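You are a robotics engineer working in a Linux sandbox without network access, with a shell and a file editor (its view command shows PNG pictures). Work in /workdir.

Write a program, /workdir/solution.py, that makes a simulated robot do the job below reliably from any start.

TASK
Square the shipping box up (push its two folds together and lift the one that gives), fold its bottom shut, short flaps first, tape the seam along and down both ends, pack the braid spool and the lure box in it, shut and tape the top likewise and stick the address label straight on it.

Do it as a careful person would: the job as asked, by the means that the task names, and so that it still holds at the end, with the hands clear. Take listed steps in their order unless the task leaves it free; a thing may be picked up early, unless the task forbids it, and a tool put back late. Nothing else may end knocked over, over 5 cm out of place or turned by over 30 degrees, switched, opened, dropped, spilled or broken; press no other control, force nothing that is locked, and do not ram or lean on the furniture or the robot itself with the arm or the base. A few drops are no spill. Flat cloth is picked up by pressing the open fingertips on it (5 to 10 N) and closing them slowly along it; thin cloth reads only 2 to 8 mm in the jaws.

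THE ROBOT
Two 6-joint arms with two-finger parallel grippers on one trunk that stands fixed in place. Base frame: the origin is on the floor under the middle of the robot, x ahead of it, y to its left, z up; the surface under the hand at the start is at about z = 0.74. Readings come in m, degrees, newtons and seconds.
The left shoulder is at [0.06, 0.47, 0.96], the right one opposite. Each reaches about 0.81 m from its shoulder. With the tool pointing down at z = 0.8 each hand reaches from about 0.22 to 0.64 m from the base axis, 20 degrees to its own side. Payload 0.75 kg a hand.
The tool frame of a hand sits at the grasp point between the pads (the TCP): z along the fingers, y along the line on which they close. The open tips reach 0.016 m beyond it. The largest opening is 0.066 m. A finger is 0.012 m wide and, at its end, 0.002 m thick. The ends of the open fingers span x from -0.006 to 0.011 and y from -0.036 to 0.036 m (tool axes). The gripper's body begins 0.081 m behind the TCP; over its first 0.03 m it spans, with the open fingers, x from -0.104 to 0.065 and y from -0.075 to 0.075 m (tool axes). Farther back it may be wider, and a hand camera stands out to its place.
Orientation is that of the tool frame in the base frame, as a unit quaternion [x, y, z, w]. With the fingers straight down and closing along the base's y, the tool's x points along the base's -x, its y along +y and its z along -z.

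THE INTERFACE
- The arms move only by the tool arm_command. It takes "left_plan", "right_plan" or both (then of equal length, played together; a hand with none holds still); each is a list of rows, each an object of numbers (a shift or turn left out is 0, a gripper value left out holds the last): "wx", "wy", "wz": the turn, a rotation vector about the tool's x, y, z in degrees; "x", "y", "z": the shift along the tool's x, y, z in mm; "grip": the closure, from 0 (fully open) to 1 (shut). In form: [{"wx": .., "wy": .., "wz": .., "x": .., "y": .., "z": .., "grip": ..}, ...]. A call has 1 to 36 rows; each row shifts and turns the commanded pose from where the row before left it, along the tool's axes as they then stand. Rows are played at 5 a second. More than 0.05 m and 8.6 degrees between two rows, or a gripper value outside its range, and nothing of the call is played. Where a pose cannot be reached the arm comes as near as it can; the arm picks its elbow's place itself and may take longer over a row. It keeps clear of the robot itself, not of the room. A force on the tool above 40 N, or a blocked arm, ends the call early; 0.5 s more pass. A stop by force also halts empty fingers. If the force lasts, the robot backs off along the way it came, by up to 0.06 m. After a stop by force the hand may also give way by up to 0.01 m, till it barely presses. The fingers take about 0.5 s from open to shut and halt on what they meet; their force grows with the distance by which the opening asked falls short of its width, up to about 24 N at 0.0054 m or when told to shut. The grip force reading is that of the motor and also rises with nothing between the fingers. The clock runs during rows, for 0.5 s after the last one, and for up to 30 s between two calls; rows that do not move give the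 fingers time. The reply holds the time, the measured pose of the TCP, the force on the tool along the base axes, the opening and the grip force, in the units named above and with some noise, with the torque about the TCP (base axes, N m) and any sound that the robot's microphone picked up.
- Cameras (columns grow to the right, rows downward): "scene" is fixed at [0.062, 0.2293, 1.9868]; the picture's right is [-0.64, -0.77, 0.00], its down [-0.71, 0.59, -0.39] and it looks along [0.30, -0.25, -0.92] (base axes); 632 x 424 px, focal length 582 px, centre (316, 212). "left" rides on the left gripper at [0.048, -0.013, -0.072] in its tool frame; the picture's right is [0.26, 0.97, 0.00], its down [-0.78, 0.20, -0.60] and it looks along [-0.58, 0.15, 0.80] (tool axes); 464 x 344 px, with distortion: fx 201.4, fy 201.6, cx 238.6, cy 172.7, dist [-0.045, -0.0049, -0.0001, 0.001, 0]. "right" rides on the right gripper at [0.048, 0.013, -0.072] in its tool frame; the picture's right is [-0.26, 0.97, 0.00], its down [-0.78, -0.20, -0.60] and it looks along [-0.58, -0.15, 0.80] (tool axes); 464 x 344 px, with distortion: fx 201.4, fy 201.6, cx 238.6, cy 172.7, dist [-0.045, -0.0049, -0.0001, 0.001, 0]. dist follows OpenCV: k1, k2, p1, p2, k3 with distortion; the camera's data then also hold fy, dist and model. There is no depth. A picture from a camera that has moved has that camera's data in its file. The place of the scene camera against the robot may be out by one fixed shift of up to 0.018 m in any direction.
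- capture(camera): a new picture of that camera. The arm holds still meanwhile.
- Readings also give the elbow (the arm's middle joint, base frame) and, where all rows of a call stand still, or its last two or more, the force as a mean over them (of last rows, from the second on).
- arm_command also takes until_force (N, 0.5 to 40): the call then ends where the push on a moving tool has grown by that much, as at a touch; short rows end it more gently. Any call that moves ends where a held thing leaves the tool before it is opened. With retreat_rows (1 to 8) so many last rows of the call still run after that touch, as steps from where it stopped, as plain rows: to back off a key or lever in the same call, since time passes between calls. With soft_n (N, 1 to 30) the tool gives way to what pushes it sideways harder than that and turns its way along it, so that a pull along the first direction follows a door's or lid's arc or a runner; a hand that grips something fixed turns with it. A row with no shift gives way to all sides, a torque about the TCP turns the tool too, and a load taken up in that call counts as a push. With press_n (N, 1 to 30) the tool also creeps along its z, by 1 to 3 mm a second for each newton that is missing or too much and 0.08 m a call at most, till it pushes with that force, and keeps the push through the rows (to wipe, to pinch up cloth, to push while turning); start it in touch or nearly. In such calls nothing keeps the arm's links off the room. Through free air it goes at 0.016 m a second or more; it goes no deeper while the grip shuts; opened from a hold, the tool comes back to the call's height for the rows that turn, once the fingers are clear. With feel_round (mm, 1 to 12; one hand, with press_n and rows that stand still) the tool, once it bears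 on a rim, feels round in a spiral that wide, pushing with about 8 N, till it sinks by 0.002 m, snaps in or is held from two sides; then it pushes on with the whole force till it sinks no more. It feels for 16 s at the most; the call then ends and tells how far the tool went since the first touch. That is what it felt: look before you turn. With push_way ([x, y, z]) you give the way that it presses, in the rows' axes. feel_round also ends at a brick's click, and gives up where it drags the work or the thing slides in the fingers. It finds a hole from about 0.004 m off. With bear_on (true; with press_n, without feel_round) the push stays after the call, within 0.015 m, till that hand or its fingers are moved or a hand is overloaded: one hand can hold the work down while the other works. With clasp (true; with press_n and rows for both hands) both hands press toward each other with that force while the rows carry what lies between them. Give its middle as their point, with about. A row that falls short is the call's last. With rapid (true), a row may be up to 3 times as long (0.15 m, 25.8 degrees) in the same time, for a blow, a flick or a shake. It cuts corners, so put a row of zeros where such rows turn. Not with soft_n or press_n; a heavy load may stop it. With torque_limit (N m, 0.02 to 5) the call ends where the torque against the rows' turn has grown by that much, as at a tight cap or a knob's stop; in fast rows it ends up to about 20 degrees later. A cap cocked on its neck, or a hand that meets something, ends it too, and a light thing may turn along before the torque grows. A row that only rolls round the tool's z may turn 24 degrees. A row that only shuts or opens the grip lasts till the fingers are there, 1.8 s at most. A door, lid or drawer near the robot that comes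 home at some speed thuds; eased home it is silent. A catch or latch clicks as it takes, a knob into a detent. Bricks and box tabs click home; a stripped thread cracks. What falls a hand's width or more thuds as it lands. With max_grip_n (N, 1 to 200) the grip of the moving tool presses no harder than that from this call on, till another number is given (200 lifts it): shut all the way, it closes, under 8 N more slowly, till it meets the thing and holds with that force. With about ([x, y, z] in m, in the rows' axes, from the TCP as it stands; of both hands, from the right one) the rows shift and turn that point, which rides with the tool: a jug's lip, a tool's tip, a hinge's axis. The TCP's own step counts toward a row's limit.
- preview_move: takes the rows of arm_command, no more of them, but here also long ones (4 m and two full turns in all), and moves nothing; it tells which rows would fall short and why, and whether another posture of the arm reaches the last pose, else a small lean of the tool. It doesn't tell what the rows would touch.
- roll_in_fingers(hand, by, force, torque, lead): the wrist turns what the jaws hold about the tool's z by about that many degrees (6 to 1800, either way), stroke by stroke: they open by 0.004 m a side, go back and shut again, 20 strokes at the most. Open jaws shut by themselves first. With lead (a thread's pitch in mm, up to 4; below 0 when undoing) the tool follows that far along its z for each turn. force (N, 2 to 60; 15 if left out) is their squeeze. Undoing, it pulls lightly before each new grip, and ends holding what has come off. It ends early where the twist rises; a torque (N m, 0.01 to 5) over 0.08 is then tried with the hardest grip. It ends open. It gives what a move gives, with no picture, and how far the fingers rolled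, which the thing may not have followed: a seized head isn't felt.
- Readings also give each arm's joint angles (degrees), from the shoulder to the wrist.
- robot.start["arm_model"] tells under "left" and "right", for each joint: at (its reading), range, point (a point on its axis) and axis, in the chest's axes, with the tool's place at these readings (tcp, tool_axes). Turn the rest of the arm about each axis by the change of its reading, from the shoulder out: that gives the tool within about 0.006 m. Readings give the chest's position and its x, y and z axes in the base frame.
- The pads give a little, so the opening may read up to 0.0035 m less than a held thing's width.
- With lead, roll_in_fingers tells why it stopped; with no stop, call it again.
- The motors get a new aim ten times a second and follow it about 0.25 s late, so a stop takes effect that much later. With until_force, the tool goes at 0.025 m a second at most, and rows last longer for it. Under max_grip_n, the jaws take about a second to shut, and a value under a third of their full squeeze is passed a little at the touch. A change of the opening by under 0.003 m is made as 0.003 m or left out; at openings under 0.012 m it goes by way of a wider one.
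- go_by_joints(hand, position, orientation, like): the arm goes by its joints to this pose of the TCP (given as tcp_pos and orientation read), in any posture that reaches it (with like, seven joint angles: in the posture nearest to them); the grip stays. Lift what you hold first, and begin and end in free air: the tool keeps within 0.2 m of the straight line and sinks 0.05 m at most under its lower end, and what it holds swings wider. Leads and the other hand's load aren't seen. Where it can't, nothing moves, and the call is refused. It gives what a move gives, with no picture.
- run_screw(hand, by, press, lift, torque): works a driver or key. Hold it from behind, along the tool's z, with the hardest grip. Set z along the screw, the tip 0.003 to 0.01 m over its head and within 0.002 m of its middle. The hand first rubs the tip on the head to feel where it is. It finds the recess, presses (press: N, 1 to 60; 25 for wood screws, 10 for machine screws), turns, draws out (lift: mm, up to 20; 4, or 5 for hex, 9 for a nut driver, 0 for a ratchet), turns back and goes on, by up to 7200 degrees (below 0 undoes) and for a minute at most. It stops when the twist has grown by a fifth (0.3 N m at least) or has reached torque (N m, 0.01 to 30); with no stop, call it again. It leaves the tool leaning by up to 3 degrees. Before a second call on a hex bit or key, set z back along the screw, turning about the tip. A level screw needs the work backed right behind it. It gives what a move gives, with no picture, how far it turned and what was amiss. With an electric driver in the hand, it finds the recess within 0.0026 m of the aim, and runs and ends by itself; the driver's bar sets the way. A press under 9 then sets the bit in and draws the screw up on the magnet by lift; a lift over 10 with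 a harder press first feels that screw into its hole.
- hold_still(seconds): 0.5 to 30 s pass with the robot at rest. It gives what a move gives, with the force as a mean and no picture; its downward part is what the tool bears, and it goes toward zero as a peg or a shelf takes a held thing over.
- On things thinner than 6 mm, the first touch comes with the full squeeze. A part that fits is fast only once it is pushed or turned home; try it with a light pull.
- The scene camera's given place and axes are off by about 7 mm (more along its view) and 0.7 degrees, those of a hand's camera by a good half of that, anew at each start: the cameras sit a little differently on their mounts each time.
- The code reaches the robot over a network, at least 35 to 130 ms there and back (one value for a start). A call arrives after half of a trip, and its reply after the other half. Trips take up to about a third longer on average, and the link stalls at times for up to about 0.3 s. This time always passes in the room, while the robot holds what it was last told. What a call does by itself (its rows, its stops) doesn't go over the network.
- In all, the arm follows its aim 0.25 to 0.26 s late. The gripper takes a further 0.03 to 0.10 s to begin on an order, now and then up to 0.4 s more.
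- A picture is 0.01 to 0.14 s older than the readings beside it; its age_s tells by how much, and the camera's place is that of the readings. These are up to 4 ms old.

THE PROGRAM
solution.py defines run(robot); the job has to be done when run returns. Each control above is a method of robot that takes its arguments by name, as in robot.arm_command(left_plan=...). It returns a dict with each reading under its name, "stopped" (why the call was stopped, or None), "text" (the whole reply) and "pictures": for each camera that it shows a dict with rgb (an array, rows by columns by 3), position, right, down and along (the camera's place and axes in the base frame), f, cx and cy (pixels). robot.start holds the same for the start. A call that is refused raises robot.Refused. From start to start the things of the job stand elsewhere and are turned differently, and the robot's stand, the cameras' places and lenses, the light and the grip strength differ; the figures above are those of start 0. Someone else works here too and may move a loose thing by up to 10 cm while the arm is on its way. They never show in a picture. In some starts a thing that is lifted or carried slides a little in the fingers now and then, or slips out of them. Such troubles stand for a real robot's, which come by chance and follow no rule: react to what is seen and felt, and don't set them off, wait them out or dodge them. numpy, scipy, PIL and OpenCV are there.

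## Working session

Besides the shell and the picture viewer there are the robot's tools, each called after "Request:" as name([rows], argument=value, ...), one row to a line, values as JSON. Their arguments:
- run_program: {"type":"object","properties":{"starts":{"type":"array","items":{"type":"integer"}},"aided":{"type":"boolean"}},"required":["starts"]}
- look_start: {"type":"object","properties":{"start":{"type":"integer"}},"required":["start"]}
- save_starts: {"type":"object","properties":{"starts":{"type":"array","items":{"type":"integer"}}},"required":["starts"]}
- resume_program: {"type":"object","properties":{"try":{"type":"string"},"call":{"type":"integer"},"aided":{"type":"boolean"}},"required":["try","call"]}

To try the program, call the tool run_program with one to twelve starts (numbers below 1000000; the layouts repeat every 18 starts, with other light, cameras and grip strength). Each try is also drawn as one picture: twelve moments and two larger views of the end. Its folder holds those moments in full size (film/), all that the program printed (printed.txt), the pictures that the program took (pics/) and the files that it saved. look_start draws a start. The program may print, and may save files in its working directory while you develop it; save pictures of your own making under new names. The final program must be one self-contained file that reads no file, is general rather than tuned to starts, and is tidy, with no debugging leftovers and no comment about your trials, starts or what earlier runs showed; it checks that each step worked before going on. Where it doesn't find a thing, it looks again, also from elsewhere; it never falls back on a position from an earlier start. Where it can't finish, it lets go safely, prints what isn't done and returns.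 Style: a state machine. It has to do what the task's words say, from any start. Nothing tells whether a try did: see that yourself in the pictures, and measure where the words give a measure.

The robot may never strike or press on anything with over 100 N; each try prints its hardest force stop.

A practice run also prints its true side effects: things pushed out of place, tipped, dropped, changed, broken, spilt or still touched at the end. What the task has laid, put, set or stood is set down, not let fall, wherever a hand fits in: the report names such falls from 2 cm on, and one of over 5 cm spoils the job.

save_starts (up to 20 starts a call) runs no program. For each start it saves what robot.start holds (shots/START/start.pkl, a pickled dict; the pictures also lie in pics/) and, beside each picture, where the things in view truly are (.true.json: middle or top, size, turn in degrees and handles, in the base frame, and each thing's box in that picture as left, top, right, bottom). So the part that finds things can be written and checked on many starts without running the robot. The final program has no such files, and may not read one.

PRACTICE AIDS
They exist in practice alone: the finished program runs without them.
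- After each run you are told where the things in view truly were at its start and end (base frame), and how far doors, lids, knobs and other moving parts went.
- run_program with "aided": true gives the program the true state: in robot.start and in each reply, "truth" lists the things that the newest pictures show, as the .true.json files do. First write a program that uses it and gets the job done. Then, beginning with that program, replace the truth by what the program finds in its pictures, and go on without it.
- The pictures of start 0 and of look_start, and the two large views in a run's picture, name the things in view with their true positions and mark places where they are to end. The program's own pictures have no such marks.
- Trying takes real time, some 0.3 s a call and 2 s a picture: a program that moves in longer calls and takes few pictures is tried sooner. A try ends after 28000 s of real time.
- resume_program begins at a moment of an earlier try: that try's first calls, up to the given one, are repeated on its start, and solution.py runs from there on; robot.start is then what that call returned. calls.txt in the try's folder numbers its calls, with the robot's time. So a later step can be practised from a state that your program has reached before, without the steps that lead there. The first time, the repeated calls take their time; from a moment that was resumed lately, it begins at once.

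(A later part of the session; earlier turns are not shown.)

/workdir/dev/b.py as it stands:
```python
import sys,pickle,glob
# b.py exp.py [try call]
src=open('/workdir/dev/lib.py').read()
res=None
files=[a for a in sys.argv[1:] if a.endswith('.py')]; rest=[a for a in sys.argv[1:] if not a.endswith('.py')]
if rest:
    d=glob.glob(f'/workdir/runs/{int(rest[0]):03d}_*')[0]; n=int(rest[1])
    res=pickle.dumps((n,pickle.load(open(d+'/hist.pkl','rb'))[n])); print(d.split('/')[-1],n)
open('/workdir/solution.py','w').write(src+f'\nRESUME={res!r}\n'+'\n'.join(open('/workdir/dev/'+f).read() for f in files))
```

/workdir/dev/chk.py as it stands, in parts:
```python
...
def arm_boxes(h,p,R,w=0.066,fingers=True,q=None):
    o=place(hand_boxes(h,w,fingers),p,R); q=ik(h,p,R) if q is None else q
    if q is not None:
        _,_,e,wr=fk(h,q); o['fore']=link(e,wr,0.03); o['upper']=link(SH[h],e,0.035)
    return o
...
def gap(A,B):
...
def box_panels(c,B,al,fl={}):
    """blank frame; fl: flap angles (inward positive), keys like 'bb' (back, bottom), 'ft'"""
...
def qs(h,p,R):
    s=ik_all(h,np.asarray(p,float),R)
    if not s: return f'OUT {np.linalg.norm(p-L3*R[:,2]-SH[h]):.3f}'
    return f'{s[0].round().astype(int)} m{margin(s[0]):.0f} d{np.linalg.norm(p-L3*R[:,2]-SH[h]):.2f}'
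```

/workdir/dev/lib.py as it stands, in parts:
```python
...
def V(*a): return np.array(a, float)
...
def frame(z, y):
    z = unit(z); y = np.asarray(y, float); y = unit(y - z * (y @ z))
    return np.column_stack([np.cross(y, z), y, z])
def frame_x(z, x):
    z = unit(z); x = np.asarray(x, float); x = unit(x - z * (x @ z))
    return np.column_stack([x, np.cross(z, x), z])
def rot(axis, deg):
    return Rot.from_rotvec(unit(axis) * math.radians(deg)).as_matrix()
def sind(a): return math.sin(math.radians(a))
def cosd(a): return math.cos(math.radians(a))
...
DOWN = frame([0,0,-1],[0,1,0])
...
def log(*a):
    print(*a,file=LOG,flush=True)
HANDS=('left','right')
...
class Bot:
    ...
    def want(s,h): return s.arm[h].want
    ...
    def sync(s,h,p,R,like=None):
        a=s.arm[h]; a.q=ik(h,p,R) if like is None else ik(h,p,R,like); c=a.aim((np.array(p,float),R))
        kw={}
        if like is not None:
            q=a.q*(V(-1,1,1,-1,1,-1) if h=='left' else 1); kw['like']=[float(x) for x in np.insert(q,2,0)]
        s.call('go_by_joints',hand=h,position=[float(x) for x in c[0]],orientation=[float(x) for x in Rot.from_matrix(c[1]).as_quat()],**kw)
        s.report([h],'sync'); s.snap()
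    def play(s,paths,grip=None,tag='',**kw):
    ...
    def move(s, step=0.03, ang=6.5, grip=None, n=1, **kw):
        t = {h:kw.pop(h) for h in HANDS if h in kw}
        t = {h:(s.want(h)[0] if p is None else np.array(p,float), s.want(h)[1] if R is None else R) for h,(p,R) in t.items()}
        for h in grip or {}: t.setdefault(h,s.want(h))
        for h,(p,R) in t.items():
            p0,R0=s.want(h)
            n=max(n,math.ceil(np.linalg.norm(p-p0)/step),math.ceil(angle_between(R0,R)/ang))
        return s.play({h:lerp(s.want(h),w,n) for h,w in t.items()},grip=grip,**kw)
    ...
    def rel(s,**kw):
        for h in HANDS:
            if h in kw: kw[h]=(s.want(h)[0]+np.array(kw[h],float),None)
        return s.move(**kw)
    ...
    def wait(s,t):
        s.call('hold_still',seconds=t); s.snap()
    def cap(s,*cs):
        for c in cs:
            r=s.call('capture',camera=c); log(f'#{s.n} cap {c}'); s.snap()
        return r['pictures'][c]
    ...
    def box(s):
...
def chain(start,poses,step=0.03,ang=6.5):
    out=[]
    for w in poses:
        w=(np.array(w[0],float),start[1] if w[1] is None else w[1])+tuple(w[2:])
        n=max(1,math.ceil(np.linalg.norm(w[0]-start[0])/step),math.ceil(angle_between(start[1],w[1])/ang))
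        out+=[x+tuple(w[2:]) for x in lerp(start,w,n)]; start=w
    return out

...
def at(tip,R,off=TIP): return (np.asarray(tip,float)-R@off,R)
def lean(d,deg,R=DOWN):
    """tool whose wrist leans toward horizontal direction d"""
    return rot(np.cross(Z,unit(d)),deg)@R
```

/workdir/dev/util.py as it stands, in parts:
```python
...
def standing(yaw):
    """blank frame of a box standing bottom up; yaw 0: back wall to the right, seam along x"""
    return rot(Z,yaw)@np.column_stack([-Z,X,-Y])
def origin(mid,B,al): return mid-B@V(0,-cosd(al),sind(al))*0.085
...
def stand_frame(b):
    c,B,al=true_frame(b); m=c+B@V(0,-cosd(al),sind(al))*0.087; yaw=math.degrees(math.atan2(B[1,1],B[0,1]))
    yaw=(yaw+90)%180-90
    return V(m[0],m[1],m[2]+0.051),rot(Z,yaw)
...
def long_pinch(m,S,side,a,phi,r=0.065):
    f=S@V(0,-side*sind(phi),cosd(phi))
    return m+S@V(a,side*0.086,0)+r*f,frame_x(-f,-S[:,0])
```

View /tmp/a.png

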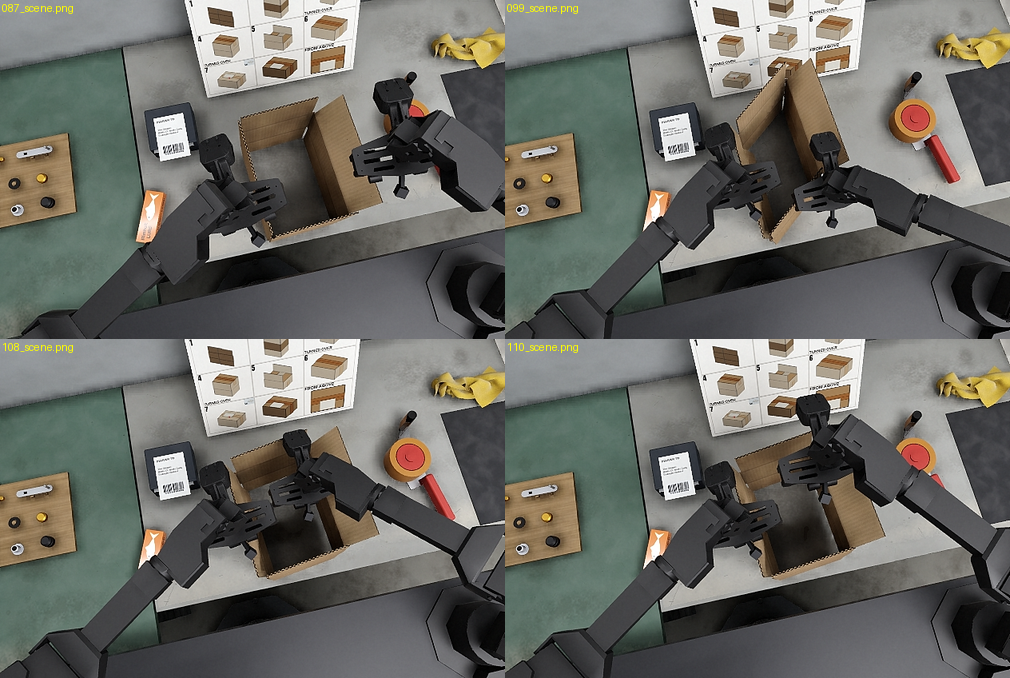

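```bash
cd /workdir/dev; cat >> util.py <<'E'
def short_pose(m,S,end,phi,ln=15):
    """closed fingers folding the short flap at the given end"""
    out=S[:,0]*end; R=lean(out,ln+10*max(0,1-phi/90),frame(-Z,out if out[1]>0 else -out))
    r=0.058-max(phi,0)*0.00009
    return at(m+out*(0.12-r*sind(phi)+0.004*max(0,cosd(phi)))+Z*(-0.002+r*cosd(phi)),R)
def long_pose(m,S,side,phi,h,ln):
    out=S[:,1]*side; along=S[:,0]*(1 if (S[1,0]>0)==(h=='left') else -1)
    R=lean(along,ln,frame_x(-Z,-along)); R=lean(out,12,R); r=0.055
    return at(m+out*(0.086-r*sind(phi)+0.004*max(0,cosd(phi)))+Z*(0.002+r*cosd(phi)),R)
def stand_panels(m,S,fl):
    B=S@standing(0); return box_panels(origin(m-Z*0.051,B,90),B,90,fl)
E
cat > t.py <<'E'
from chk import *
exec(open('util.py').read())
for yaw in (-60,-75,-90):
    S=rot(Z,yaw); m=V(0.38,-0.14,0.927)
    print(yaw,'carry',[qs('right',*long_pinch(m,S,-1,0.02,-p)) for p in (0,25)])
    for phi in (-25,45,90,135):
        l=short_pose(m,S,-1,phi); r=short_pose(m,S,1,phi); AL=arm_boxes('left',*l,0); AR=arm_boxes('right',*r,0); P=stand_panels(m,S,{'lb':max(phi,0),'rb':max(phi,0)})
        print('  S',phi,qs('left',*l),qs('right',*r),gap(AL,AR),gap(arm_boxes('left',*l,0,False),P))
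    for phi in (-25,45,90):
        l=long_pose(m,S,-1,phi,'left',40); r=long_pose(m,S,1,phi,'right',30); AL=arm_boxes('left',*l,0); AR=arm_boxes('right',*r,0); P=stand_panels(m,S,{'lb':90,'rb':90,'fb':max(phi,0),'bb':max(phi,0)})
        print('  L',phi,qs('left',*l),qs('right',*r),gap(AL,AR),gap(arm_boxes('left',*l,0,False),P))
E
python3 t.py
```

```text
-60 carry ['[ 47   4  99   0  78 107] m48 d0.44', '[ 53 -15 124 -13  48 120] m54 d0.34']
  S -25 [-64  17  84   2  51 -95] m53 d0.49 [ 14  21  79  27  89 -18] m37 d0.50 253:rail/rail 69:cam/rb
  S 45 [-63  38  51   1  71 -93] m32 d0.57 [26 18 84 20 80 -8] m46 d0.49 94:rail/rail 33:cam/bb
  S 90 [-63  48  38   1  78 -93] m22 d0.59 [30 19 88 16 73 -5] m51 d0.47 45:rail/rail 13:cam/bb
  S 135 [-63  43  54   1  68 -93] m27 d0.56 [28 22 91 16 69 -8] m48 d0.46 80:rail/rail -1:hous/fb
  L -25 OUT 0.604 OUT 0.627 133:rail/rail 26:hous/bb
  L 45 [-72  47  41  20  55 167] m8 d0.59 [32 38 54 31 98 97] m28 d0.56 45:cam/rail 35:hous/bb
  L 90 [-70  47  50  21  47 165] m10 d0.57 [32 34 68 30 89 92] m36 d0.53 24:cam/rail 39:hous/rb
-75 carry ['[ 50   4  98   0  78 125] m48 d0.44', '[ 63 -10 119 -22  55 148] m27 d0.36']
  S -25 [-55  19  82 -11  54 -66] m51 d0.50 [13  9 96 29 77 -9] m49 d0.45 253:rail/rail 69:cam/rb
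  S 45 [-59  39  49  -6  73 -73] m31 d0.57 [26 10 95 21 72  5] m54 d0.45 94:rail/rail 33:cam/bb
  S 90 [-60  50  35  -4  80 -74] m20 d0.59 [31 13 97 16 66 10] m57 d0.44 45:rail/rail 13:cam/bb
  S 135 [-59  44  52  -4  69 -73] m26 d0.57 [ 28  15 101  17  61   5] m55 d0.43 80:rail/rail -1:hous/fb
  L -25 [-75  39  55  12  47 180] m-5 d0.56 [ 28  49  32  33 101 112] m21 d0.60 128:cam/fore 26:hous/bb
  L 45 [ -68   40   54    6   45 -171] m4 d0.56 [ 30  30  67  32  86 105] m40 d0.54 45:cam/rail 35:hous/bb
  L 90 [ -66   42   58    5   39 -169] m6 d0.56 [ 30  28  78  33  78 101] m42 d0.51 24:cam/rail 39:hous/rb
-90 carry ['[ 53   7  95   0  79 143] m32 d0.45', '[ 69  -2 111 -26  64 168] m7 d0.39']
  S -25 [-48  26  71 -20  63 -42] m44 d0.53 [ 14  -3 111  29  67   4] m59 d0.39 253:rail/rail 69:cam/rb
  S 45 [-55  45  37 -12  81 -55] m25 d0.59 [ 28   3 104  20  64  21] m62 d0.42 94:rail/rail 33:cam/bb
  S 90 OUT 0.606 [ 33   8 104  15  60  26] m62 d0.42 45:rail/rail 13:cam/bb
  S 135 [-56  49  43  -9  76 -54] m21 d0.58 [ 30   9 110  16  54  22] m61 d0.40 80:rail/rail -1:hous/fb
  L -25 [ -70   31   68   -6   40 -152] m23 d0.53 [ 25  35  57  32  86 117] m35 d0.56 133:rail/rail 26:hous/bb
  L 45 [ -63   37   59  -12   43 -143] m32 d0.55 [ 29  23  79  33  75 114] m47 d0.50 45:cam/rail 35:hous/bb
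  L 90 [ -62   41   60  -15   39 -139] m29 d0.55 [ 30  22  88  34  68 110] m48 d0.47 24:cam/rail 39:hous/rb
```

```bash
cd /workdir/dev; sed -i 's/R=lean(along,ln,frame_x(-Z,-along))/R=lean(along,ln,frame_x(-Z,along))/' util.py; cat > f4.py <<'E'
def exp(b):
    for h in HANDS: b.arm[h].bias[:]=0
    b.sync('right',V(0.38,-0.25,1.08),lean(-Y,25)); b.move(left=(V(0.36,0.15,1.05),DOWN),grip={'left':1,'right':0}); b.cap('scene')
    m,S=stand_frame(b); log(m,S[:,0])
    r=long_pinch(m,S,-1,0.0,-28); b.move(right=(r[0]-r[1][:,2]*0.06,r[1])); b.move(right=r,step=0.015); b.move(grip={'right':1},n=4); b.box()
    m1=V(0.36,-0.125,0.927); S1=rot(Z,-80)
    b.play({'right':[long_pinch(m_,S_,-1,0,-22) for m_,S_ in chain((m,S),[(m+Z*0.015,S),(m1+Z*0.015,S1),(m1,S1)],0.01,5)]}); b.box()
    b.move(grip={'right':0},n=4); r=b.want('right'); b.move(right=(r[0]-r[1][:,2]*0.07,None))
    b.move(right=(V(0.36,-0.33,1.07),DOWN),grip={'right':1}); b.cap('scene'); b.box()
    m,S=stand_frame(b); log(m,S[:,0]); b.mem.update(m=m,S=S)
    E={'left':-1,'right':1}
    b.move(**{h:short_pose(m,S,e,-30) for h,e in E.items()})
    for a0,a1 in ((-30,45),(45,90),(90,140)):
        b.play({h:[short_pose(m,S,e,a) for a in range(a0+5,a1+1,5)] for h,e in E.items()}); b.cap('scene'); b.box()
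    b.wait(6); b.box()
    b.rel(left=(0,0.02,0.13),right=(0,0,0.13)); b.cap('scene'); b.box(); b.wait(10); b.box()
E
python3 b.py util.py f4.py 32 61
```

```text
032_start4 61
```

Request:
resume_program(try="032_start4", call=61, aided=true)

```text
start 4: the program ran to its end; ended at 161 s after 22 calls; force stops 0; side effects: none; picture: runs/034_start4/film.png
truly, at the start (base frame, m): shipping box middle [0.45, -0.09, 0.742], turned -90.0 degrees; braid spool middle [0.41, 0.085, 0.76], turned -173.0 degrees; shipping box inside top [0.405, -0.09, 0.828], turned -90.0 degrees; lure box middle [0.389, 0.234, 0.757], turned -20.0 degrees; address label middle [0.57, 0.14, 0.815], turned -90.0 degrees; shipping box front bottom flap middle [0.356, -0.09, 0.742], turned to 0.0 degrees (shut 90.0, open 0.0); shipping box left bottom flap middle [0.36, -0.055, 0.749], turned to 0.0 degrees (shut 90.0, open 0.0); shipping box back bottom flap middle [0.356, -0.26, 0.752], turned to 0.0 degrees (shut 90.0, open 0.0); shipping box left wall middle [0.45, -0.055, 0.749], turned to 2.0 degrees (shut 90.0, open 0.0); shipping box back wall middle [0.45, -0.26, 0.752], turned to 178.0 degrees (shut 90.0, open 0.0); label feeder middle [0.596, 0.14, 0.777], turned -90.0 degrees; shipping box left top flap middle [0.54, -0.055, 0.749], turned to 0.0 degrees (shut 90.0, open 0.0); shipping box front top flap middle [0.544, -0.09, 0.742], turned to 0.0 degrees (shut 90.0, open 0.0); shipping box back top flap middle [0.544, -0.26, 0.752], turned to 0.0 degrees (shut 90.0, open 0.0); black crank grip middle [0.48, 0.485, 0.766], turned -90.0 degrees; gold cap nut middle [0.55, 0.5, 0.757], turned -90.0 degrees
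truly, at the end (base frame, m): shipping box middle [0.451, -0.116, 0.876], turned 100.0 degrees; braid spool middle [0.41, 0.085, 0.76], turned -173.0 degrees; shipping box inside top [0.366, -0.131, 0.921], turned 100.0 degrees; lure box middle [0.389, 0.234, 0.757], turned -20.0 degrees; address label middle [0.57, 0.14, 0.815], turned -90.0 degrees; shipping box left bottom flap middle [0.379, -0.209, 0.934], turned to 75.9 degrees (shut 90.0, open 0.0); shipping box right bottom flap middle [0.352, -0.051, 0.935], turned to 74.3 degrees (shut 90.0, open 0.0); shipping box front bottom flap middle [0.451, -0.117, 0.97], turned to 0.6 degrees (shut 90.0, open 0.0); shipping box left wall middle [0.386, -0.251, 0.876], turned to 89.6 degrees (shut 90.0, open 0.0); shipping box right wall middle [0.346, -0.01, 0.876], turned to 89.6 degrees (shut 90.0, open 0.0); shipping box back bottom flap middle [0.256, -0.148, 0.963], turned to -35.0 degrees (shut 90.0, open 0.0); shipping box back wall middle [0.28, -0.144, 0.876], turned to 90.4 degrees (shut 90.0, open 0.0); shipping box left top flap middle [0.386, -0.251, 0.787], turned to -0.3 degrees (shut 90.0, open 0.0); shipping box right top flap middle [0.346, -0.01, 0.787], turned to 0.2 degrees (shut 90.0, open 0.0); shipping box front top flap middle [0.452, -0.116, 0.783], turned to -0.0 degrees (shut 90.0, open 0.0); shipping box back top flap middle [0.281, -0.144, 0.783], turned to 1.7 degrees (shut 90.0, open 0.0)
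truly, parts that move: shipping box front bottom flap turns from 90 (shut) to 0 (open) degrees: 0 at the start, -0.4 to 0.6 on the way, 0.6 at the end; shipping box left bottom flap turns from 90 (shut) to 0 (open) degrees: 0 at the start, 0 to 127.1 on the way, 75.9 at the end; shipping box back bottom flap turns from 90 (shut) to 0 (open) degrees: 0 at the start, -35 to 0 on the way, -35 at the end; shipping box left wall turns from 90 (shut) to 0 (open) degrees: 2 at the start, 2 to 92.1 on the way, 89.6 at the end; shipping box back wall turns from 90 (shut) to 0 (open) degrees: 178 at the start, 87.9 to 178 on the way, 90.4 at the end; shipping box left top flap turns from 90 (shut) to 0 (open) degrees: 0 at the start, -0.3 to 0 on the way, -0.3 at the end; shipping box front top flap turns from 90 (shut) to 0 (open) degrees: 0 at the start, 0 to 3 on the way, -0 at the end; shipping box back top flap turns from 90 (shut) to 0 (open) degrees: 0 at the start, -0.3 to 2.4 on the way, 1.7 at the end
```

```bash
cd /workdir/dev; ./L; ./P 3 0.8 scene
```

```text
/workdir/runs/034_start4
#62 sync r 385 -253 1085 e 5 -3 5 F 6 2 3 w40
#63  l 361 151 1049 e 1 1 -1 F 5 -5 2 w0
#63  r 386 -253 1084 e 6 -3 4 F 5 1 2 w66
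[ 0.39306938 -0.12120238  0.927     ] [0.99755897 0.06982913 0.        ]
#65  r 404 -266 1038 e 1 0 0 F 1 2 3 w66
#66  r 402 -238 984 e 1 -1 0 F 1 0 4 w66
#67  r 402 -236 984 e 1 2 0 F 0 -1 6 w3
    BOX[0.388, -0.036, 0.876] y-176 t90 babof=-30 ftf=1 lw=90 rw=90
#68  r 250 -142 988 e -1 2 1 F 1 1 4 w2
    BOX[0.453, -0.112, 0.882] y99 t89 babof=-25 batf=1 ftf=1 lw=92 rw=92
#69  r 251 -143 985 e -1 1 -2 F 1 2 1 w66
#70  r 225 -148 1051 e -1 0 -1 F 0 -1 -4 w66
#71  r 361 -331 1068 e 1 -1 -2 F -5 -2 -4 w0
    BOX[0.454, -0.118, 0.876] y99 t90 babof=-35 batf=1 lw=90 rw=90
[ 0.36704592 -0.13365375  0.927     ] [ 0.14980538 -0.9887155   0.        ]
#73  l 340 26 990 e -3 2 1 F 0 0 2 w0
#73  r 392 -292 988 e 1 0 -1 F 1 1 3 w0
#74  l 358 -41 987 e 4 4 9 F -6 11 1 w0
#74  r 388 -233 980 e 8 -10 2 F -4 -9 3 w0
    BOX[0.458, -0.122, 0.876] y99 t90 babof=-35 ftf=3 lbof=34 lw=89 rbof=34 rw=89
#76  l 357 -63 956 e 1 -3 15 F 1 1 5 w0
#76  r 383 -210 945 e 5 -3 4 F 2 -2 6 w0
    BOX[0.455, -0.122, 0.876] y99 t90 babof=-35 batf=2 ftf=1 lbof=89 lw=89 rbof=74 rw=89
#78  l 350 -46 917 e -2 -6 12 F 5 -12 5 w0
#78  r 383 -214 917 e 2 14 12 F 1 7 14 w0
    BOX[0.452, -0.116, 0.876] y99 t90 babof=-35 batf=2 lbof=127 lw=89 rbof=124 rw=89
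    BOX[0.452, -0.116, 0.876] y99 t90 babof=-35 batf=2 lbof=127 lw=89 rbof=125 rw=89
#81  l 353 -20 1039 e 0 0 3 F -5 10 -4 w0
#81  r 382 -230 1034 e 1 -2 -1 F 0 0 -4 w0
    BOX[0.451, -0.116, 0.876] y100 t90 babof=-35 batf=2 lbof=76 lw=90 rbof=74 rw=90
    BOX[0.451, -0.116, 0.876] y100 t90 babof=-35 batf=2 lbof=76 lw=90 rbof=74 rw=90
```

View /tmp/a.png

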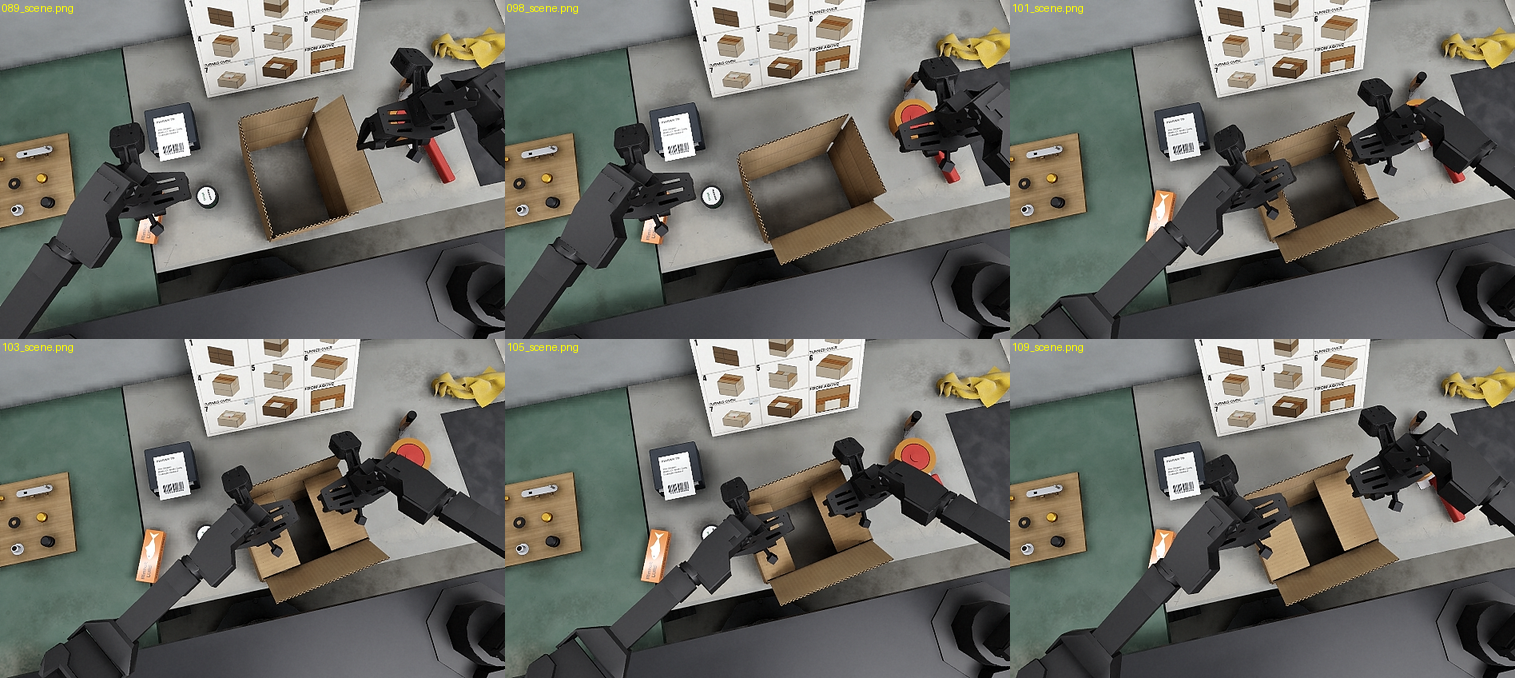

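```bash
cd /workdir/dev; cat > f4.py <<'E'
def exp(b):
    m,S=stand_frame(b); log(m,S[:,0]); b.mem.update(m=m,S=S)
    L=lambda a:long_pose(m,S,-1,a,'left',40); R=lambda a:long_pose(m,S,1,a,'right',30)
    up=lambda w,z:(w[0]+Z*z,w[1])
    b.move(left=up(L(-70),0.10),right=up(R(-30),0.06))
    b.move(left=up(L(-70),0.0),right=up(R(-30),0.0)); b.cap('scene'); b.box()
    for k0,k1 in ((0,10),(10,16),(16,20),(20,22),(22,25)):
        b.play({'left':[L(-60+k*6.4) for k in range(k0+1,k1+1)],'right':[R(-20+k*4.8) for k in range(k0+1,k1+1)]}); b.cap('scene'); b.box()
    b.wait(6); b.box()
    b.rel(left=(0,0.03,0.1),right=(0,-0.03,0.1)); b.cap('scene'); b.box()
E
python3 b.py util.py f4.py 34 83
```

```text
034_start4 83
```

Request:
resume_program(try="034_start4", call=83, aided=true)

```text
start 4: the program crashed; ended at 183 s after 15 calls; force stops 2, the hardest at 40 N; side effects: order carton back bottom is still touched; order carton front bottom is still touched; picture: runs/035_start4/film.png
truly, at the start (base frame, m): shipping box middle [0.45, -0.09, 0.742], turned -90.0 degrees; braid spool middle [0.41, 0.085, 0.76], turned -173.0 degrees; shipping box inside top [0.405, -0.09, 0.828], turned -90.0 degrees; lure box middle [0.389, 0.234, 0.757], turned -20.0 degrees; address label middle [0.57, 0.14, 0.815], turned -90.0 degrees; shipping box front bottom flap middle [0.356, -0.09, 0.742], turned to 0.0 degrees (shut 90.0, open 0.0); shipping box left bottom flap middle [0.36, -0.055, 0.749], turned to 0.0 degrees (shut 90.0, open 0.0); shipping box back bottom flap middle [0.356, -0.26, 0.752], turned to 0.0 degrees (shut 90.0, open 0.0); shipping box left wall middle [0.45, -0.055, 0.749], turned to 2.0 degrees (shut 90.0, open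 0.0); shipping box back wall middle [0.45, -0.26, 0.752], turned to 178.0 degrees (shut 90.0, open 0.0); label feeder middle [0.596, 0.14, 0.777], turned -90.0 degrees; shipping box left top flap middle [0.54, -0.055, 0.749], turned to 0.0 degrees (shut 90.0, open 0.0); shipping box front top flap middle [0.544, -0.09, 0.742], turned to 0.0 degrees (shut 90.0, open 0.0); shipping box back top flap middle [0.544, -0.26, 0.752], turned to 0.0 degrees (shut 90.0, open 0.0); black crank grip middle [0.48, 0.485, 0.766], turned -90.0 degrees; gold cap nut middle [0.55, 0.5, 0.757], turned -90.0 degrees
truly, at the end (base frame, m): shipping box middle [0.434, -0.158, 0.88], turned 90.0 degrees; braid spool middle [0.41, 0.085, 0.76], turned -173.0 degrees; shipping box inside top [0.346, -0.157, 0.923], turned 90.0 degrees; lure box middle [0.389, 0.234, 0.757], turned -20.0 degrees; address label middle [0.57, 0.14, 0.815], turned -90.0 degrees; shipping box front bottom flap middle [0.428, -0.158, 0.974], turned to 4.7 degrees (shut 90.0, open 0.0); shipping box back bottom flap middle [0.264, -0.158, 0.97], turned to 8.6 degrees (shut 90.0, open 0.0); shipping box back wall middle [0.26, -0.158, 0.876], turned to 89.8 degrees (shut 90.0, open 0.0); shipping box left bottom flap middle [0.345, -0.238, 0.936], turned to 75.9 degrees (shut 90.0, open 0.0); shipping box right bottom flap middle [0.346, -0.078, 0.937], turned to 74.2 degrees (shut 90.0, open 0.0); shipping box left wall middle [0.347, -0.28, 0.878], turned to 90.2 degrees (shut 90.0, open 0.0); shipping box front top flap middle [0.435, -0.158, 0.787], turned to 0.8 degrees (shut 90.0, open 0.0); shipping box right wall middle [0.347, -0.036, 0.878], turned to 90.2 degrees (shut 90.0, open 0.0); shipping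 box back top flap middle [0.265, -0.158, 0.783], turned to 4.0 degrees (shut 90.0, open 0.0); shipping box left top flap middle [0.349, -0.279, 0.788], turned to 1.4 degrees (shut 90.0, open 0.0); shipping box right top flap middle [0.349, -0.035, 0.788], turned to -1.3 degrees (shut 90.0, open 0.0)
truly, parts that move: shipping box front bottom flap turns from 90 (shut) to 0 (open) degrees: 0 at the start, -0.4 to 9.6 on the way, 4.7 at the end; shipping box left bottom flap turns from 90 (shut) to 0 (open) degrees: 0 at the start, 0 to 127.1 on the way, 75.9 at the end; shipping box back bottom flap turns from 90 (shut) to 0 (open) degrees: 0 at the start, -66.6 to 9.1 on the way, 8.6 at the end; shipping box left wall turns from 90 (shut) to 0 (open) degrees: 2 at the start, 2 to 92.1 on the way, 90.2 at the end; shipping box back wall turns from 90 (shut) to 0 (open) degrees: 178 at the start, 87.9 to 178 on the way, 89.8 at the end; shipping box left top flap turns from 90 (shut) to 0 (open) degrees: 0 at the start, -0.3 to 2.1 on the way, 1.4 at the end; shipping box front top flap turns from 90 (shut) to 0 (open) degrees: 0 at the start, 0 to 3 on the way, 0.8 at the end; shipping box back top flap turns from 90 (shut) to 0 (open) degrees: 0 at the start, -1.7 to 14.9 on the way, 4 at the end
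Traceback (most recent call last):
  File "solution.py", line 199, in run
    try: exp(b)
         ~~~^^^
  File "solution.py", line 286, in exp
    b.rel(left=(0,0.03,0.1),right=(0,-0.03,0.1)); b.cap('scene'); b.box()
    ~~~~~^^^^^^^^^^^^^^^^^^^^^^^^^^^^^^^^^^^^^^^
  File "solution.py", line 160, in rel
    return s.move(**kw)
           ~~~~~~^^^^^^
  File "solution.py", line 144, in move
    return s.play({h:lerp(s.want(h),w,n) for h,w in t.items()},grip=grip,**kw)
           ~~~~~~^^^^^^^^^^^^^^^^^^^^^^^^^^^^^^^^^^^^^^^^^^^^^^^^^^^^^^^^^^^^^
  File "solution.py", line 129, in play
    s.call('arm_command',**plans,**kw)
    ~~~~~~^^^^^^^^^^^^^^^^^^^^^^^^^^^^
  File "solution.py", line 92, in call
    r=getattr(s.r,name)(**kw); s.n+=1
Refused: row 1 steps farther than a row can; nothing moved
```

```bash
cd /workdir/dev; ./L; ./P 4 0.6 scene
```

```text
/workdir/runs/035_start4
[ 0.36405355 -0.13299278  0.927     ] [ 0.16643389 -0.98605262  0.        ]
#84  l 219 -146 1059 e -3 0 -1 F 0 -4 2 w0
#84  r 485 -123 1049 e 1 -2 -1 F -12 -6 -5 w0
#85  l 208 -151 969 e -15 -4 9 F -2 1 6 w0
#85  r 488 -123 990 e 4 -2 0 F 14 7 3 w0
    BOX[0.475, -0.114, 0.876] y100 t90 babof=-67 batf=-2 fbof=5 lbof=76 lw=90 rbof=74 rw=90
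#87  l 256 -145 1015 e -19 -8 19 F -7 8 6 w0
#87  r 441 -137 994 e 10 -7 3 F 14 4 5 w0
    BOX[0.444, -0.128, 0.888] y98 t95 babof=9 batf=14 fbof=9 lbof=76 lw=90 rbof=74 rw=90
#89  l 251 -154 1014 e -58 -22 33 F -15 10 15 w0
#89  r 437 -148 996 e 27 -15 24 F 23 4 17 w0
    BOX[0.44, -0.14, 0.888] y97 t96 babof=9 batf=15 fbof=10 lbof=76 ltf=2 lw=90 rbof=74 rtf=-2 rw=90
#91  l 246 -162 1013 e -78 -32 51 F 0 -2 1 w0
#91  r 439 -151 997 e 38 -16 41 F -3 -2 0 w0
    !! stopped in row 4 (right hand): the force on the tool passed its limit at 40 N (the readings are from after the stop); the commanded pose is now the me []
    BOX[0.441, -0.143, 0.895] y97 t97 babof=9 batf=10 fbof=9 lbof=76 ltf=1 lw=90 rbof=75 rtf=-1 rw=90
#93  l 248 -162 1012 e -80 -34 62 F 0 -4 2 w0
#93  r 443 -155 987 e 44 -20 40 F -1 0 0 w0
    !! stopped in row 4 (right hand): the force on the tool passed its limit at 40 N (the readings are from after the stop); the commanded pose is now the me []
    BOX[0.441, -0.147, 0.892] y96 t96 babof=9 batf=11 fbof=8 lbof=76 ltf=1 lw=90 rbof=75 rtf=-1 rw=90
#95  l 249 -164 1009 e -79 -35 77 F 0 -2 0 w0
#95  r 446 -160 976 e 46 -25 43 F 1 -1 -1 w0
    !! stopped in row 6 (left hand): the arm was blocked (hand on something outside); the commanded pose is now the measured one []
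    BOX[0.434, -0.158, 0.88] y90 t91 babof=9 batf=4 fbof=5 lbof=76 ltf=1 lw=90 rbof=74 rtf=-1 rw=90
    BOX[0.434, -0.158, 0.88] y90 t91 babof=9 batf=4 fbof=5 lbof=76 ltf=1 lw=90 rbof=74 rtf=-1 rw=90
           ~~~~~~~~~~~~^^
Refused: row 1 steps farther than a row can; nothing moved
```

View /tmp/a.png

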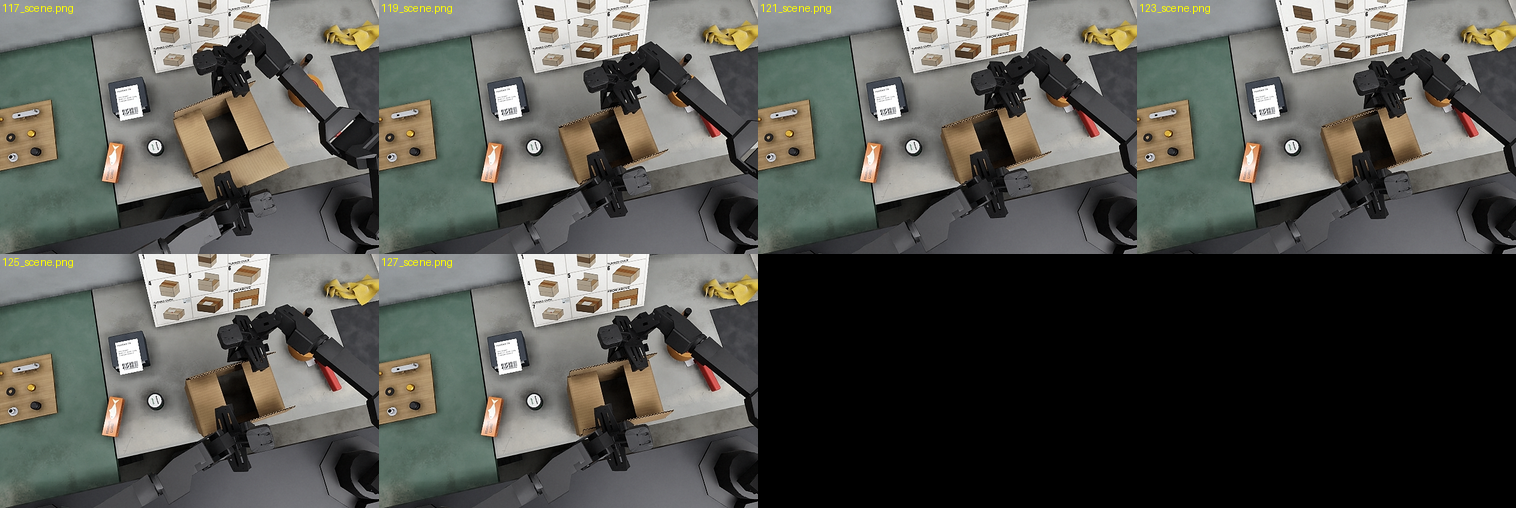

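```bash
cd /workdir/dev; cat > f4.py <<'E'
def exp(b):
    m,S=b.mem['m'],b.mem['S']
    E={'left':-1,'right':1}
    def W(e,d,z,ln):
        out=S[:,0]*e; R=lean(-X,8,lean(out,ln,frame(-Z,out if out[1]>0 else -out)))
        return at(m+out*(0.12-d)-Z*z,R)
    for d,z,ln in ((0.028,0.045,8),(0.018,0.055,3),(0.006,0.06,0),(-0.005,0.062,0)):
        b.move(**{h:W(e,d,z,ln) for h,e in E.items()},step=0.005); b.box()
    b.cap('scene'); b.wait(8); b.box()
    b.move(**{h:W(e,0.05,0.02,8) for h,e in E.items()},step=0.02); b.box()
    b.rel(left=(0,0.02,0.08),right=(0,0,0.08)); b.cap('scene'); b.box(); b.wait(10); b.box()
E
python3 b.py util.py f4.py 34 78
```

```text
034_start4 78
```

Request:
resume_program(try="034_start4", call=78, aided=true)

```text
start 4: the program ran to its end; ended at 169 s after 10 calls; force stops 0; side effects: none; picture: runs/036_start4/film.png
truly, at the start (base frame, m): shipping box middle [0.45, -0.09, 0.742], turned -90.0 degrees; braid spool middle [0.41, 0.085, 0.76], turned -173.0 degrees; shipping box inside top [0.405, -0.09, 0.828], turned -90.0 degrees; lure box middle [0.389, 0.234, 0.757], turned -20.0 degrees; address label middle [0.57, 0.14, 0.815], turned -90.0 degrees; shipping box front bottom flap middle [0.356, -0.09, 0.742], turned to 0.0 degrees (shut 90.0, open 0.0); shipping box left bottom flap middle [0.36, -0.055, 0.749], turned to 0.0 degrees (shut 90.0, open 0.0); shipping box back bottom flap middle [0.356, -0.26, 0.752], turned to 0.0 degrees (shut 90.0, open 0.0); shipping box left wall middle [0.45, -0.055, 0.749], turned to 2.0 degrees (shut 90.0, open 0.0); shipping box back wall middle [0.45, -0.26, 0.752], turned to 178.0 degrees (shut 90.0, open 0.0); label feeder middle [0.596, 0.14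, 0.777], turned -90.0 degrees; shipping box left top flap middle [0.54, -0.055, 0.749], turned to 0.0 degrees (shut 90.0, open 0.0); shipping box front top flap middle [0.544, -0.09, 0.742], turned to 0.0 degrees (shut 90.0, open 0.0); shipping box back top flap middle [0.544, -0.26, 0.752], turned to 0.0 degrees (shut 90.0, open 0.0); black crank grip middle [0.48, 0.485, 0.766], turned -90.0 degrees; gold cap nut middle [0.55, 0.5, 0.757], turned -90.0 degrees
truly, at the end (base frame, m): shipping box middle [0.448, -0.12, 0.876], turned 100.0 degrees; braid spool middle [0.41, 0.085, 0.76], turned -173.0 degrees; shipping box inside top [0.363, -0.134, 0.921], turned 100.0 degrees; lure box middle [0.389, 0.234, 0.757], turned -20.0 degrees; address label middle [0.57, 0.14, 0.815], turned -90.0 degrees; shipping box right bottom flap middle [0.348, -0.054, 0.923], turned to 90.8 degrees (shut 90.0, open 0.0); shipping box left bottom flap middle [0.377, -0.209, 0.92], turned to 94.6 degrees (shut 90.0, open 0.0); shipping box front bottom flap middle [0.447, -0.12, 0.97], turned to 1.3 degrees (shut 90.0, open 0.0); shipping box right wall middle [0.342, -0.011, 0.876], turned to 87.9 degrees (shut 90.0, open 0.0); shipping box left wall middle [0.382, -0.251, 0.876], turned to 87.9 degrees (shut 90.0, open 0.0); shipping box back bottom flap middle [0.252, -0.147, 0.963], turned to -35.0 degrees (shut 90.0, open 0.0); shipping box back wall middle [0.276, -0.143, 0.876], turned to 92.1 degrees (shut 90.0, open 0.0); shipping box right top flap middle [0.342, -0.011, 0.787], turned to 0.2 degrees (shut 90.0, open 0.0); shipping box left top flap middle [0.382, -0.251, 0.787], turned to -0.3 degrees (shut 90.0, open 0.0); shipping box front top flap middle [0.449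, -0.119, 0.783], turned to -0.8 degrees (shut 90.0, open 0.0); shipping box back top flap middle [0.276, -0.142, 0.783], turned to 0.5 degrees (shut 90.0, open 0.0)
truly, parts that move: shipping box front bottom flap turns from 90 (shut) to 0 (open) degrees: 0 at the start, -0.4 to 6.8 on the way, 1.3 at the end; shipping box left bottom flap turns from 90 (shut) to 0 (open) degrees: 0 at the start, 0 to 156.3 on the way, 94.6 at the end; shipping box back bottom flap turns from 90 (shut) to 0 (open) degrees: 0 at the start, -35 to 0 on the way, -35 at the end; shipping box left wall turns from 90 (shut) to 0 (open) degrees: 2 at the start, 2 to 92.1 on the way, 87.9 at the end; shipping box back wall turns from 90 (shut) to 0 (open) degrees: 178 at the start, 87.9 to 178 on the way, 92.1 at the end; shipping box left top flap turns from 90 (shut) to 0 (open) degrees: 0 at the start, -0.3 to 0 on the way, -0.3 at the end; shipping box front top flap turns from 90 (shut) to 0 (open) degrees: 0 at the start, -2.7 to 3 on the way, -0.8 at the end; shipping box back top flap turns from 90 (shut) to 0 (open) degrees: 0 at the start, -0.3 to 5.9 on the way, 0.5 at the end
```

```bash
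cd /workdir/dev; ./L
```

```text
/workdir/runs/036_start4
#79  l 349 -45 909 e -2 -5 11 F -4 7 4 w0
#79  r 382 -223 905 e 3 4 7 F 5 4 4 w0
    BOX[0.453, -0.116, 0.876] y99 t90 babof=-35 batf=2 fbof=5 lbof=149 lw=89 rbof=137 rw=89
#80  l 350 -39 905 e 0 -7 17 F -5 5 6 w0
#80  r 383 -225 901 e 3 10 14 F -3 1 16 w0
    BOX[0.454, -0.116, 0.876] y99 t90 babof=-35 batf=2 fbof=6 ftf=1 lbof=155 lw=89 rbof=147 rw=89
#81  l 348 -36 904 e 0 -15 21 F 10 -22 12 w0
#81  r 382 -226 900 e 0 21 17 F -1 8 19 w0
    BOX[0.453, -0.116, 0.876] y99 t90 babof=-35 batf=2 fbof=7 lbof=156 lw=89 rbof=151 rw=89
#82  l 338 -35 904 e -8 -25 24 F 12 -34 7 w0
#82  r 378 -222 900 e -6 35 20 F 1 21 15 w0
    BOX[0.446, -0.113, 0.876] y101 t90 babof=-35 batf=6 fbof=7 ftf=-3 lbof=156 lw=89 rbof=150 rw=89
    BOX[0.446, -0.113, 0.876] y101 t90 babof=-35 batf=6 fbof=7 ftf=-3 lbof=156 lw=89 rbof=150 rw=89
#85  l 349 -63 926 e -5 -1 3 F -4 10 0 w0
#85  r 376 -206 923 e 1 -1 1 F 0 -1 -3 w0
    BOX[0.448, -0.12, 0.876] y100 t90 babof=-35 fbof=1 lbof=117 lw=88 rbof=110 rw=88
#86  l 354 -41 1000 e 0 1 -3 F 0 1 -4 w0
#86  r 376 -204 1002 e 0 1 -1 F -1 -2 -4 w0
    BOX[0.448, -0.12, 0.876] y100 t90 babof=-35 fbof=1 lbof=95 lw=88 rbof=91 rw=88
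    BOX[0.448, -0.12, 0.876] y100 t90 babof=-35 fbof=1 lbof=95 lw=88 rbof=91 rw=88
```

```bash
cd /workdir/dev; tail -1 ../runs/036_start4/calls.txt; cat > f4.py <<'E'
def exp(b):
    m,S=stand_frame(b); log(m,S[:,0]); b.mem.update(m=m,S=S)
    L=lambda a:long_pose(m,S,-1,a,'left',40); R=lambda a:long_pose(m,S,1,a,'right',30)
    up=lambda w,z,o:(w[0]+Z*z+S[:,1]*o,w[1])
    b.rel(left=(0,0,0.06),right=(0,0,0.06))
    b.move(left=up(L(-45),0.08,-0.055),right=up(R(-20),0.06,0.02))
    b.move(left=up(L(-45),0.0,-0.055),right=up(R(-20),0.0,0.02)); b.move(left=L(-45),right=R(-10)); b.box()
    for k0,k1 in ((0,10),(10,16),(16,20),(20,22),(22,25)):
        b.play({'left':[L(-45+k*5.8) for k in range(k0+1,k1+1)],'right':[R(-10+k*4.4) for k in range(k0+1,k1+1)]}); b.box()
        if b.last['stopped']: return
    b.cap('scene'); b.wait(6); b.box()
    b.rel(left=(0,0.03,0.1),right=(0,-0.03,0.1)); b.cap('scene'); b.box()
E
python3 b.py util.py f4.py 36 88
```

```text
88 169.0 s hold_still
036_start4 88
```

Request:
resume_program(try="036_start4", call=88, aided=true)

```text
start 4: the program ran to its end; ended at 192 s after 13 calls; force stops 0; side effects: none; picture: runs/037_start4/film.png
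truly, at the start (base frame, m): shipping box middle [0.45, -0.09, 0.742], turned -90.0 degrees; braid spool middle [0.41, 0.085, 0.76], turned -173.0 degrees; shipping box inside top [0.405, -0.09, 0.828], turned -90.0 degrees; lure box middle [0.389, 0.234, 0.757], turned -20.0 degrees; address label middle [0.57, 0.14, 0.815], turned -90.0 degrees; shipping box front bottom flap middle [0.356, -0.09, 0.742], turned to 0.0 degrees (shut 90.0, open 0.0); shipping box left bottom flap middle [0.36, -0.055, 0.749], turned to 0.0 degrees (shut 90.0, open 0.0); shipping box back bottom flap middle [0.356, -0.26, 0.752], turned to 0.0 degrees (shut 90.0, open 0.0); shipping box left wall middle [0.45, -0.055, 0.749], turned to 2.0 degrees (shut 90.0, open 0.0); shipping box back wall middle [0.45, -0.26, 0.752], turned to 178.0 degrees (shut 90.0, open 0.0); label feeder middle [0.596, 0.14, 0.777], turned -90.0 degrees; shipping box left top flap middle [0.54, -0.055, 0.749], turned to 0.0 degrees (shut 90.0, open 0.0); shipping box front top flap middle [0.544, -0.09, 0.742], turned to 0.0 degrees (shut 90.0, open 0.0); shipping box back top flap middle [0.544, -0.26, 0.752], turned to 0.0 degrees (shut 90.0, open 0.0); black crank grip middle [0.48, 0.485, 0.766], turned -90.0 degrees; gold cap nut middle [0.55, 0.5, 0.757], turned -90.0 degrees
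truly, at the end (base frame, m): shipping box middle [0.391, -0.145, 0.877], turned 89.0 degrees; braid spool middle [0.41, 0.085, 0.76], turned -173.0 degrees; shipping box inside top [0.303, -0.143, 0.919], turned 89.0 degrees; lure box middle [0.389, 0.234, 0.757], turned -20.0 degrees; address label middle [0.57, 0.14, 0.815], turned -90.0 degrees; shipping box front bottom flap middle [0.385, -0.145, 0.97], turned to 3.8 degrees (shut 90.0, open 0.0); shipping box right bottom flap middle [0.304, -0.062, 0.92], turned to 90.7 degrees (shut 90.0, open 0.0); shipping box back bottom flap middle [0.25, -0.138, 0.949], turned to 52.8 degrees (shut 90.0, open 0.0); shipping box right wall middle [0.307, -0.019, 0.874], turned to 88.8 degrees (shut 90.0, open 0.0); shipping box left bottom flap middle [0.302, -0.22, 0.918], turned to 94.1 degrees (shut 90.0, open 0.0); shipping box back wall middle [0.217, -0.137, 0.872], turned to 91.2 degrees (shut 90.0, open 0.0); shipping box left wall middle [0.301, -0.263, 0.874], turned to 88.8 degrees (shut 90.0, open 0.0); shipping box right top flap middle [0.309, -0.02, 0.784], turned to 0.7 degrees (shut 90.0, open 0.0); shipping box front top flap middle [0.394, -0.145, 0.783], turned to -1.1 degrees (shut 90.0, open 0.0); shipping box back top flap middle [0.221, -0.137, 0.778], turned to 0.9 degrees (shut 90.0, open 0.0); shipping box left top flap middle [0.304, -0.263, 0.784], turned to -0.3 degrees (shut 90.0, open 0.0)
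truly, parts that move: shipping box front bottom flap turns from 90 (shut) to 0 (open) degrees: 0 at the start, 0 to 16.2 on the way, 3.8 at the end; shipping box left bottom flap turns from 90 (shut) to 0 (open) degrees: 0 at the start, 0 to 156.3 on the way, 94.1 at the end; shipping box back bottom flap turns from 90 (shut) to 0 (open) degrees: 0 at the start, -36.4 to 90.4 on the way, 52.8 at the end; shipping box left wall turns from 90 (shut) to 0 (open) degrees: 2 at the start, 2 to 92.2 on the way, 88.8 at the end; shipping box back wall turns from 90 (shut) to 0 (open) degrees: 178 at the start, 87.8 to 178 on the way, 91.2 at the end; shipping box left top flap turns from 90 (shut) to 0 (open) degrees: 0 at the start, -0.3 to 0 on the way, -0.3 at the end; shipping box front top flap turns from 90 (shut) to 0 (open) degrees: 0 at the start, -13.7 to 1.4 on the way, -1.1 at the end; shipping box back top flap turns from 90 (shut) to 0 (open) degrees: 0 at the start, -0.5 to 14.9 on the way, 0.9 at the end
```

```bash
cd /workdir/dev; ./L; ./P 2 1 scene
```

```text
/workdir/runs/037_start4
[ 0.3599898  -0.12958658  0.927     ] [ 0.16643981 -0.98605162  0.        ]
   IK? left [ 0.354 -0.042  1.023] [-62.  48.  27.   4.  94. -69.] None
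   IK? left [ 0.354 -0.042  1.043] [-62.  48.  27.   4.  94. -69.] None
   IK? left [ 0.354 -0.042  1.063] [-62.  48.  27.   4.  94. -69.] None
#89  l 354 -38 1015 e 0 4 -48 F -2 3 0 w0
#89  r 375 -205 1042 e -1 0 -21 F 0 -1 -4 w0
    !! None ['left hand out of reach, approached as far as the arm can: row 2 (row 2: the arm is stretched; short by 0.017 m and 0.0 degrees)']
   IK? left [ 0.342 -0.049  1.062] [-62.  48.  27.   4.  94. -69.] None
   IK? left [ 0.33  -0.057  1.062] [-62.  48.  27.   4.  94. -69.] None
   IK? left [ 0.318 -0.064  1.062] [-62.  48.  27.   4.  94. -69.] None
   IK? right [ 0.491 -0.116  1.054] [ 29.  42.  32.  32. 102. -54.] None
#90  l 172 -146 1021 e -3 4 -38 F 1 -7 1 w0
#90  r 490 -116 1020 e -1 0 -34 F -13 -6 -5 w0
#91  l 174 -147 946 e -2 3 -34 F 0 0 2 w0
#91  r 493 -116 971 e 2 -1 -23 F 13 7 2 w0
#92  l 219 -140 948 e -11 1 -32 F -4 8 3 w0
#92  r 470 -128 974 e 8 -7 -23 F 15 5 3 w0
    BOX[0.465, -0.131, 0.878] y92 t91 babof=-36 fbof=7 lbof=95 lw=92 rbof=91 rw=92
#93  l 253 -138 963 e -27 -5 -31 F -9 10 1 w0
#93  r 436 -137 972 e 14 -10 -17 F 15 5 5 w0
    BOX[0.434, -0.141, 0.876] y88 t90 babof=12 batf=3 fbof=10 lbof=95 lw=92 rbof=91 rw=92
#94  l 253 -147 961 e -56 -19 -17 F -13 4 11 w0
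#94  r 429 -140 970 e 25 -10 1 F 19 4 13 w0
    BOX[0.428, -0.144, 0.876] y90 t90 babof=34 batf=3 fbof=15 lbof=95 lw=92 rbof=91 rw=92
#95  l 256 -154 954 e -65 -28 -5 F -14 0 14 w0
#95  r 426 -141 962 e 29 -10 8 F 19 4 16 w0
    BOX[0.423, -0.144, 0.876] y90 t90 babof=71 batf=6 fbof=16 ftf=-4 lbof=95 lw=92 rbof=91 rw=92
#96  l 275 -150 948 e -49 -25 0 F -4 -4 16 w0
#96  r 420 -141 953 e 25 -10 7 F 5 -5 21 w0
    BOX[0.414, -0.144, 0.876] y90 t90 babof=90 batf=12 fbof=15 ftf=-9 lbof=94 lw=92 rbof=91 rw=92
#97  l 333 -127 932 e 9 -2 0 F -3 8 18 w0
#97  r 415 -140 952 e 19 -9 19 F 2 -11 36 w0
    BOX[0.408, -0.144, 0.874] y89 t90 babof=90 batf=15 fbof=13 ftf=-14 lbof=94 lw=92 rbof=91 rw=92
    BOX[0.408, -0.144, 0.874] y89 t90 babof=90 batf=15 fbof=13 ftf=-14 lbof=94 lw=92 rbof=91 rw=92
#100  l 322 -92 994 e -2 3 -38 F -1 -2 -3 w0
#100  r 397 -162 1010 e 2 -1 -23 F -1 0 -4 w0
    BOX[0.391, -0.145, 0.877] y89 t92 babof=53 fbof=4 ftf=-1 lbof=94 lw=89 rbof=91 rw=89
```

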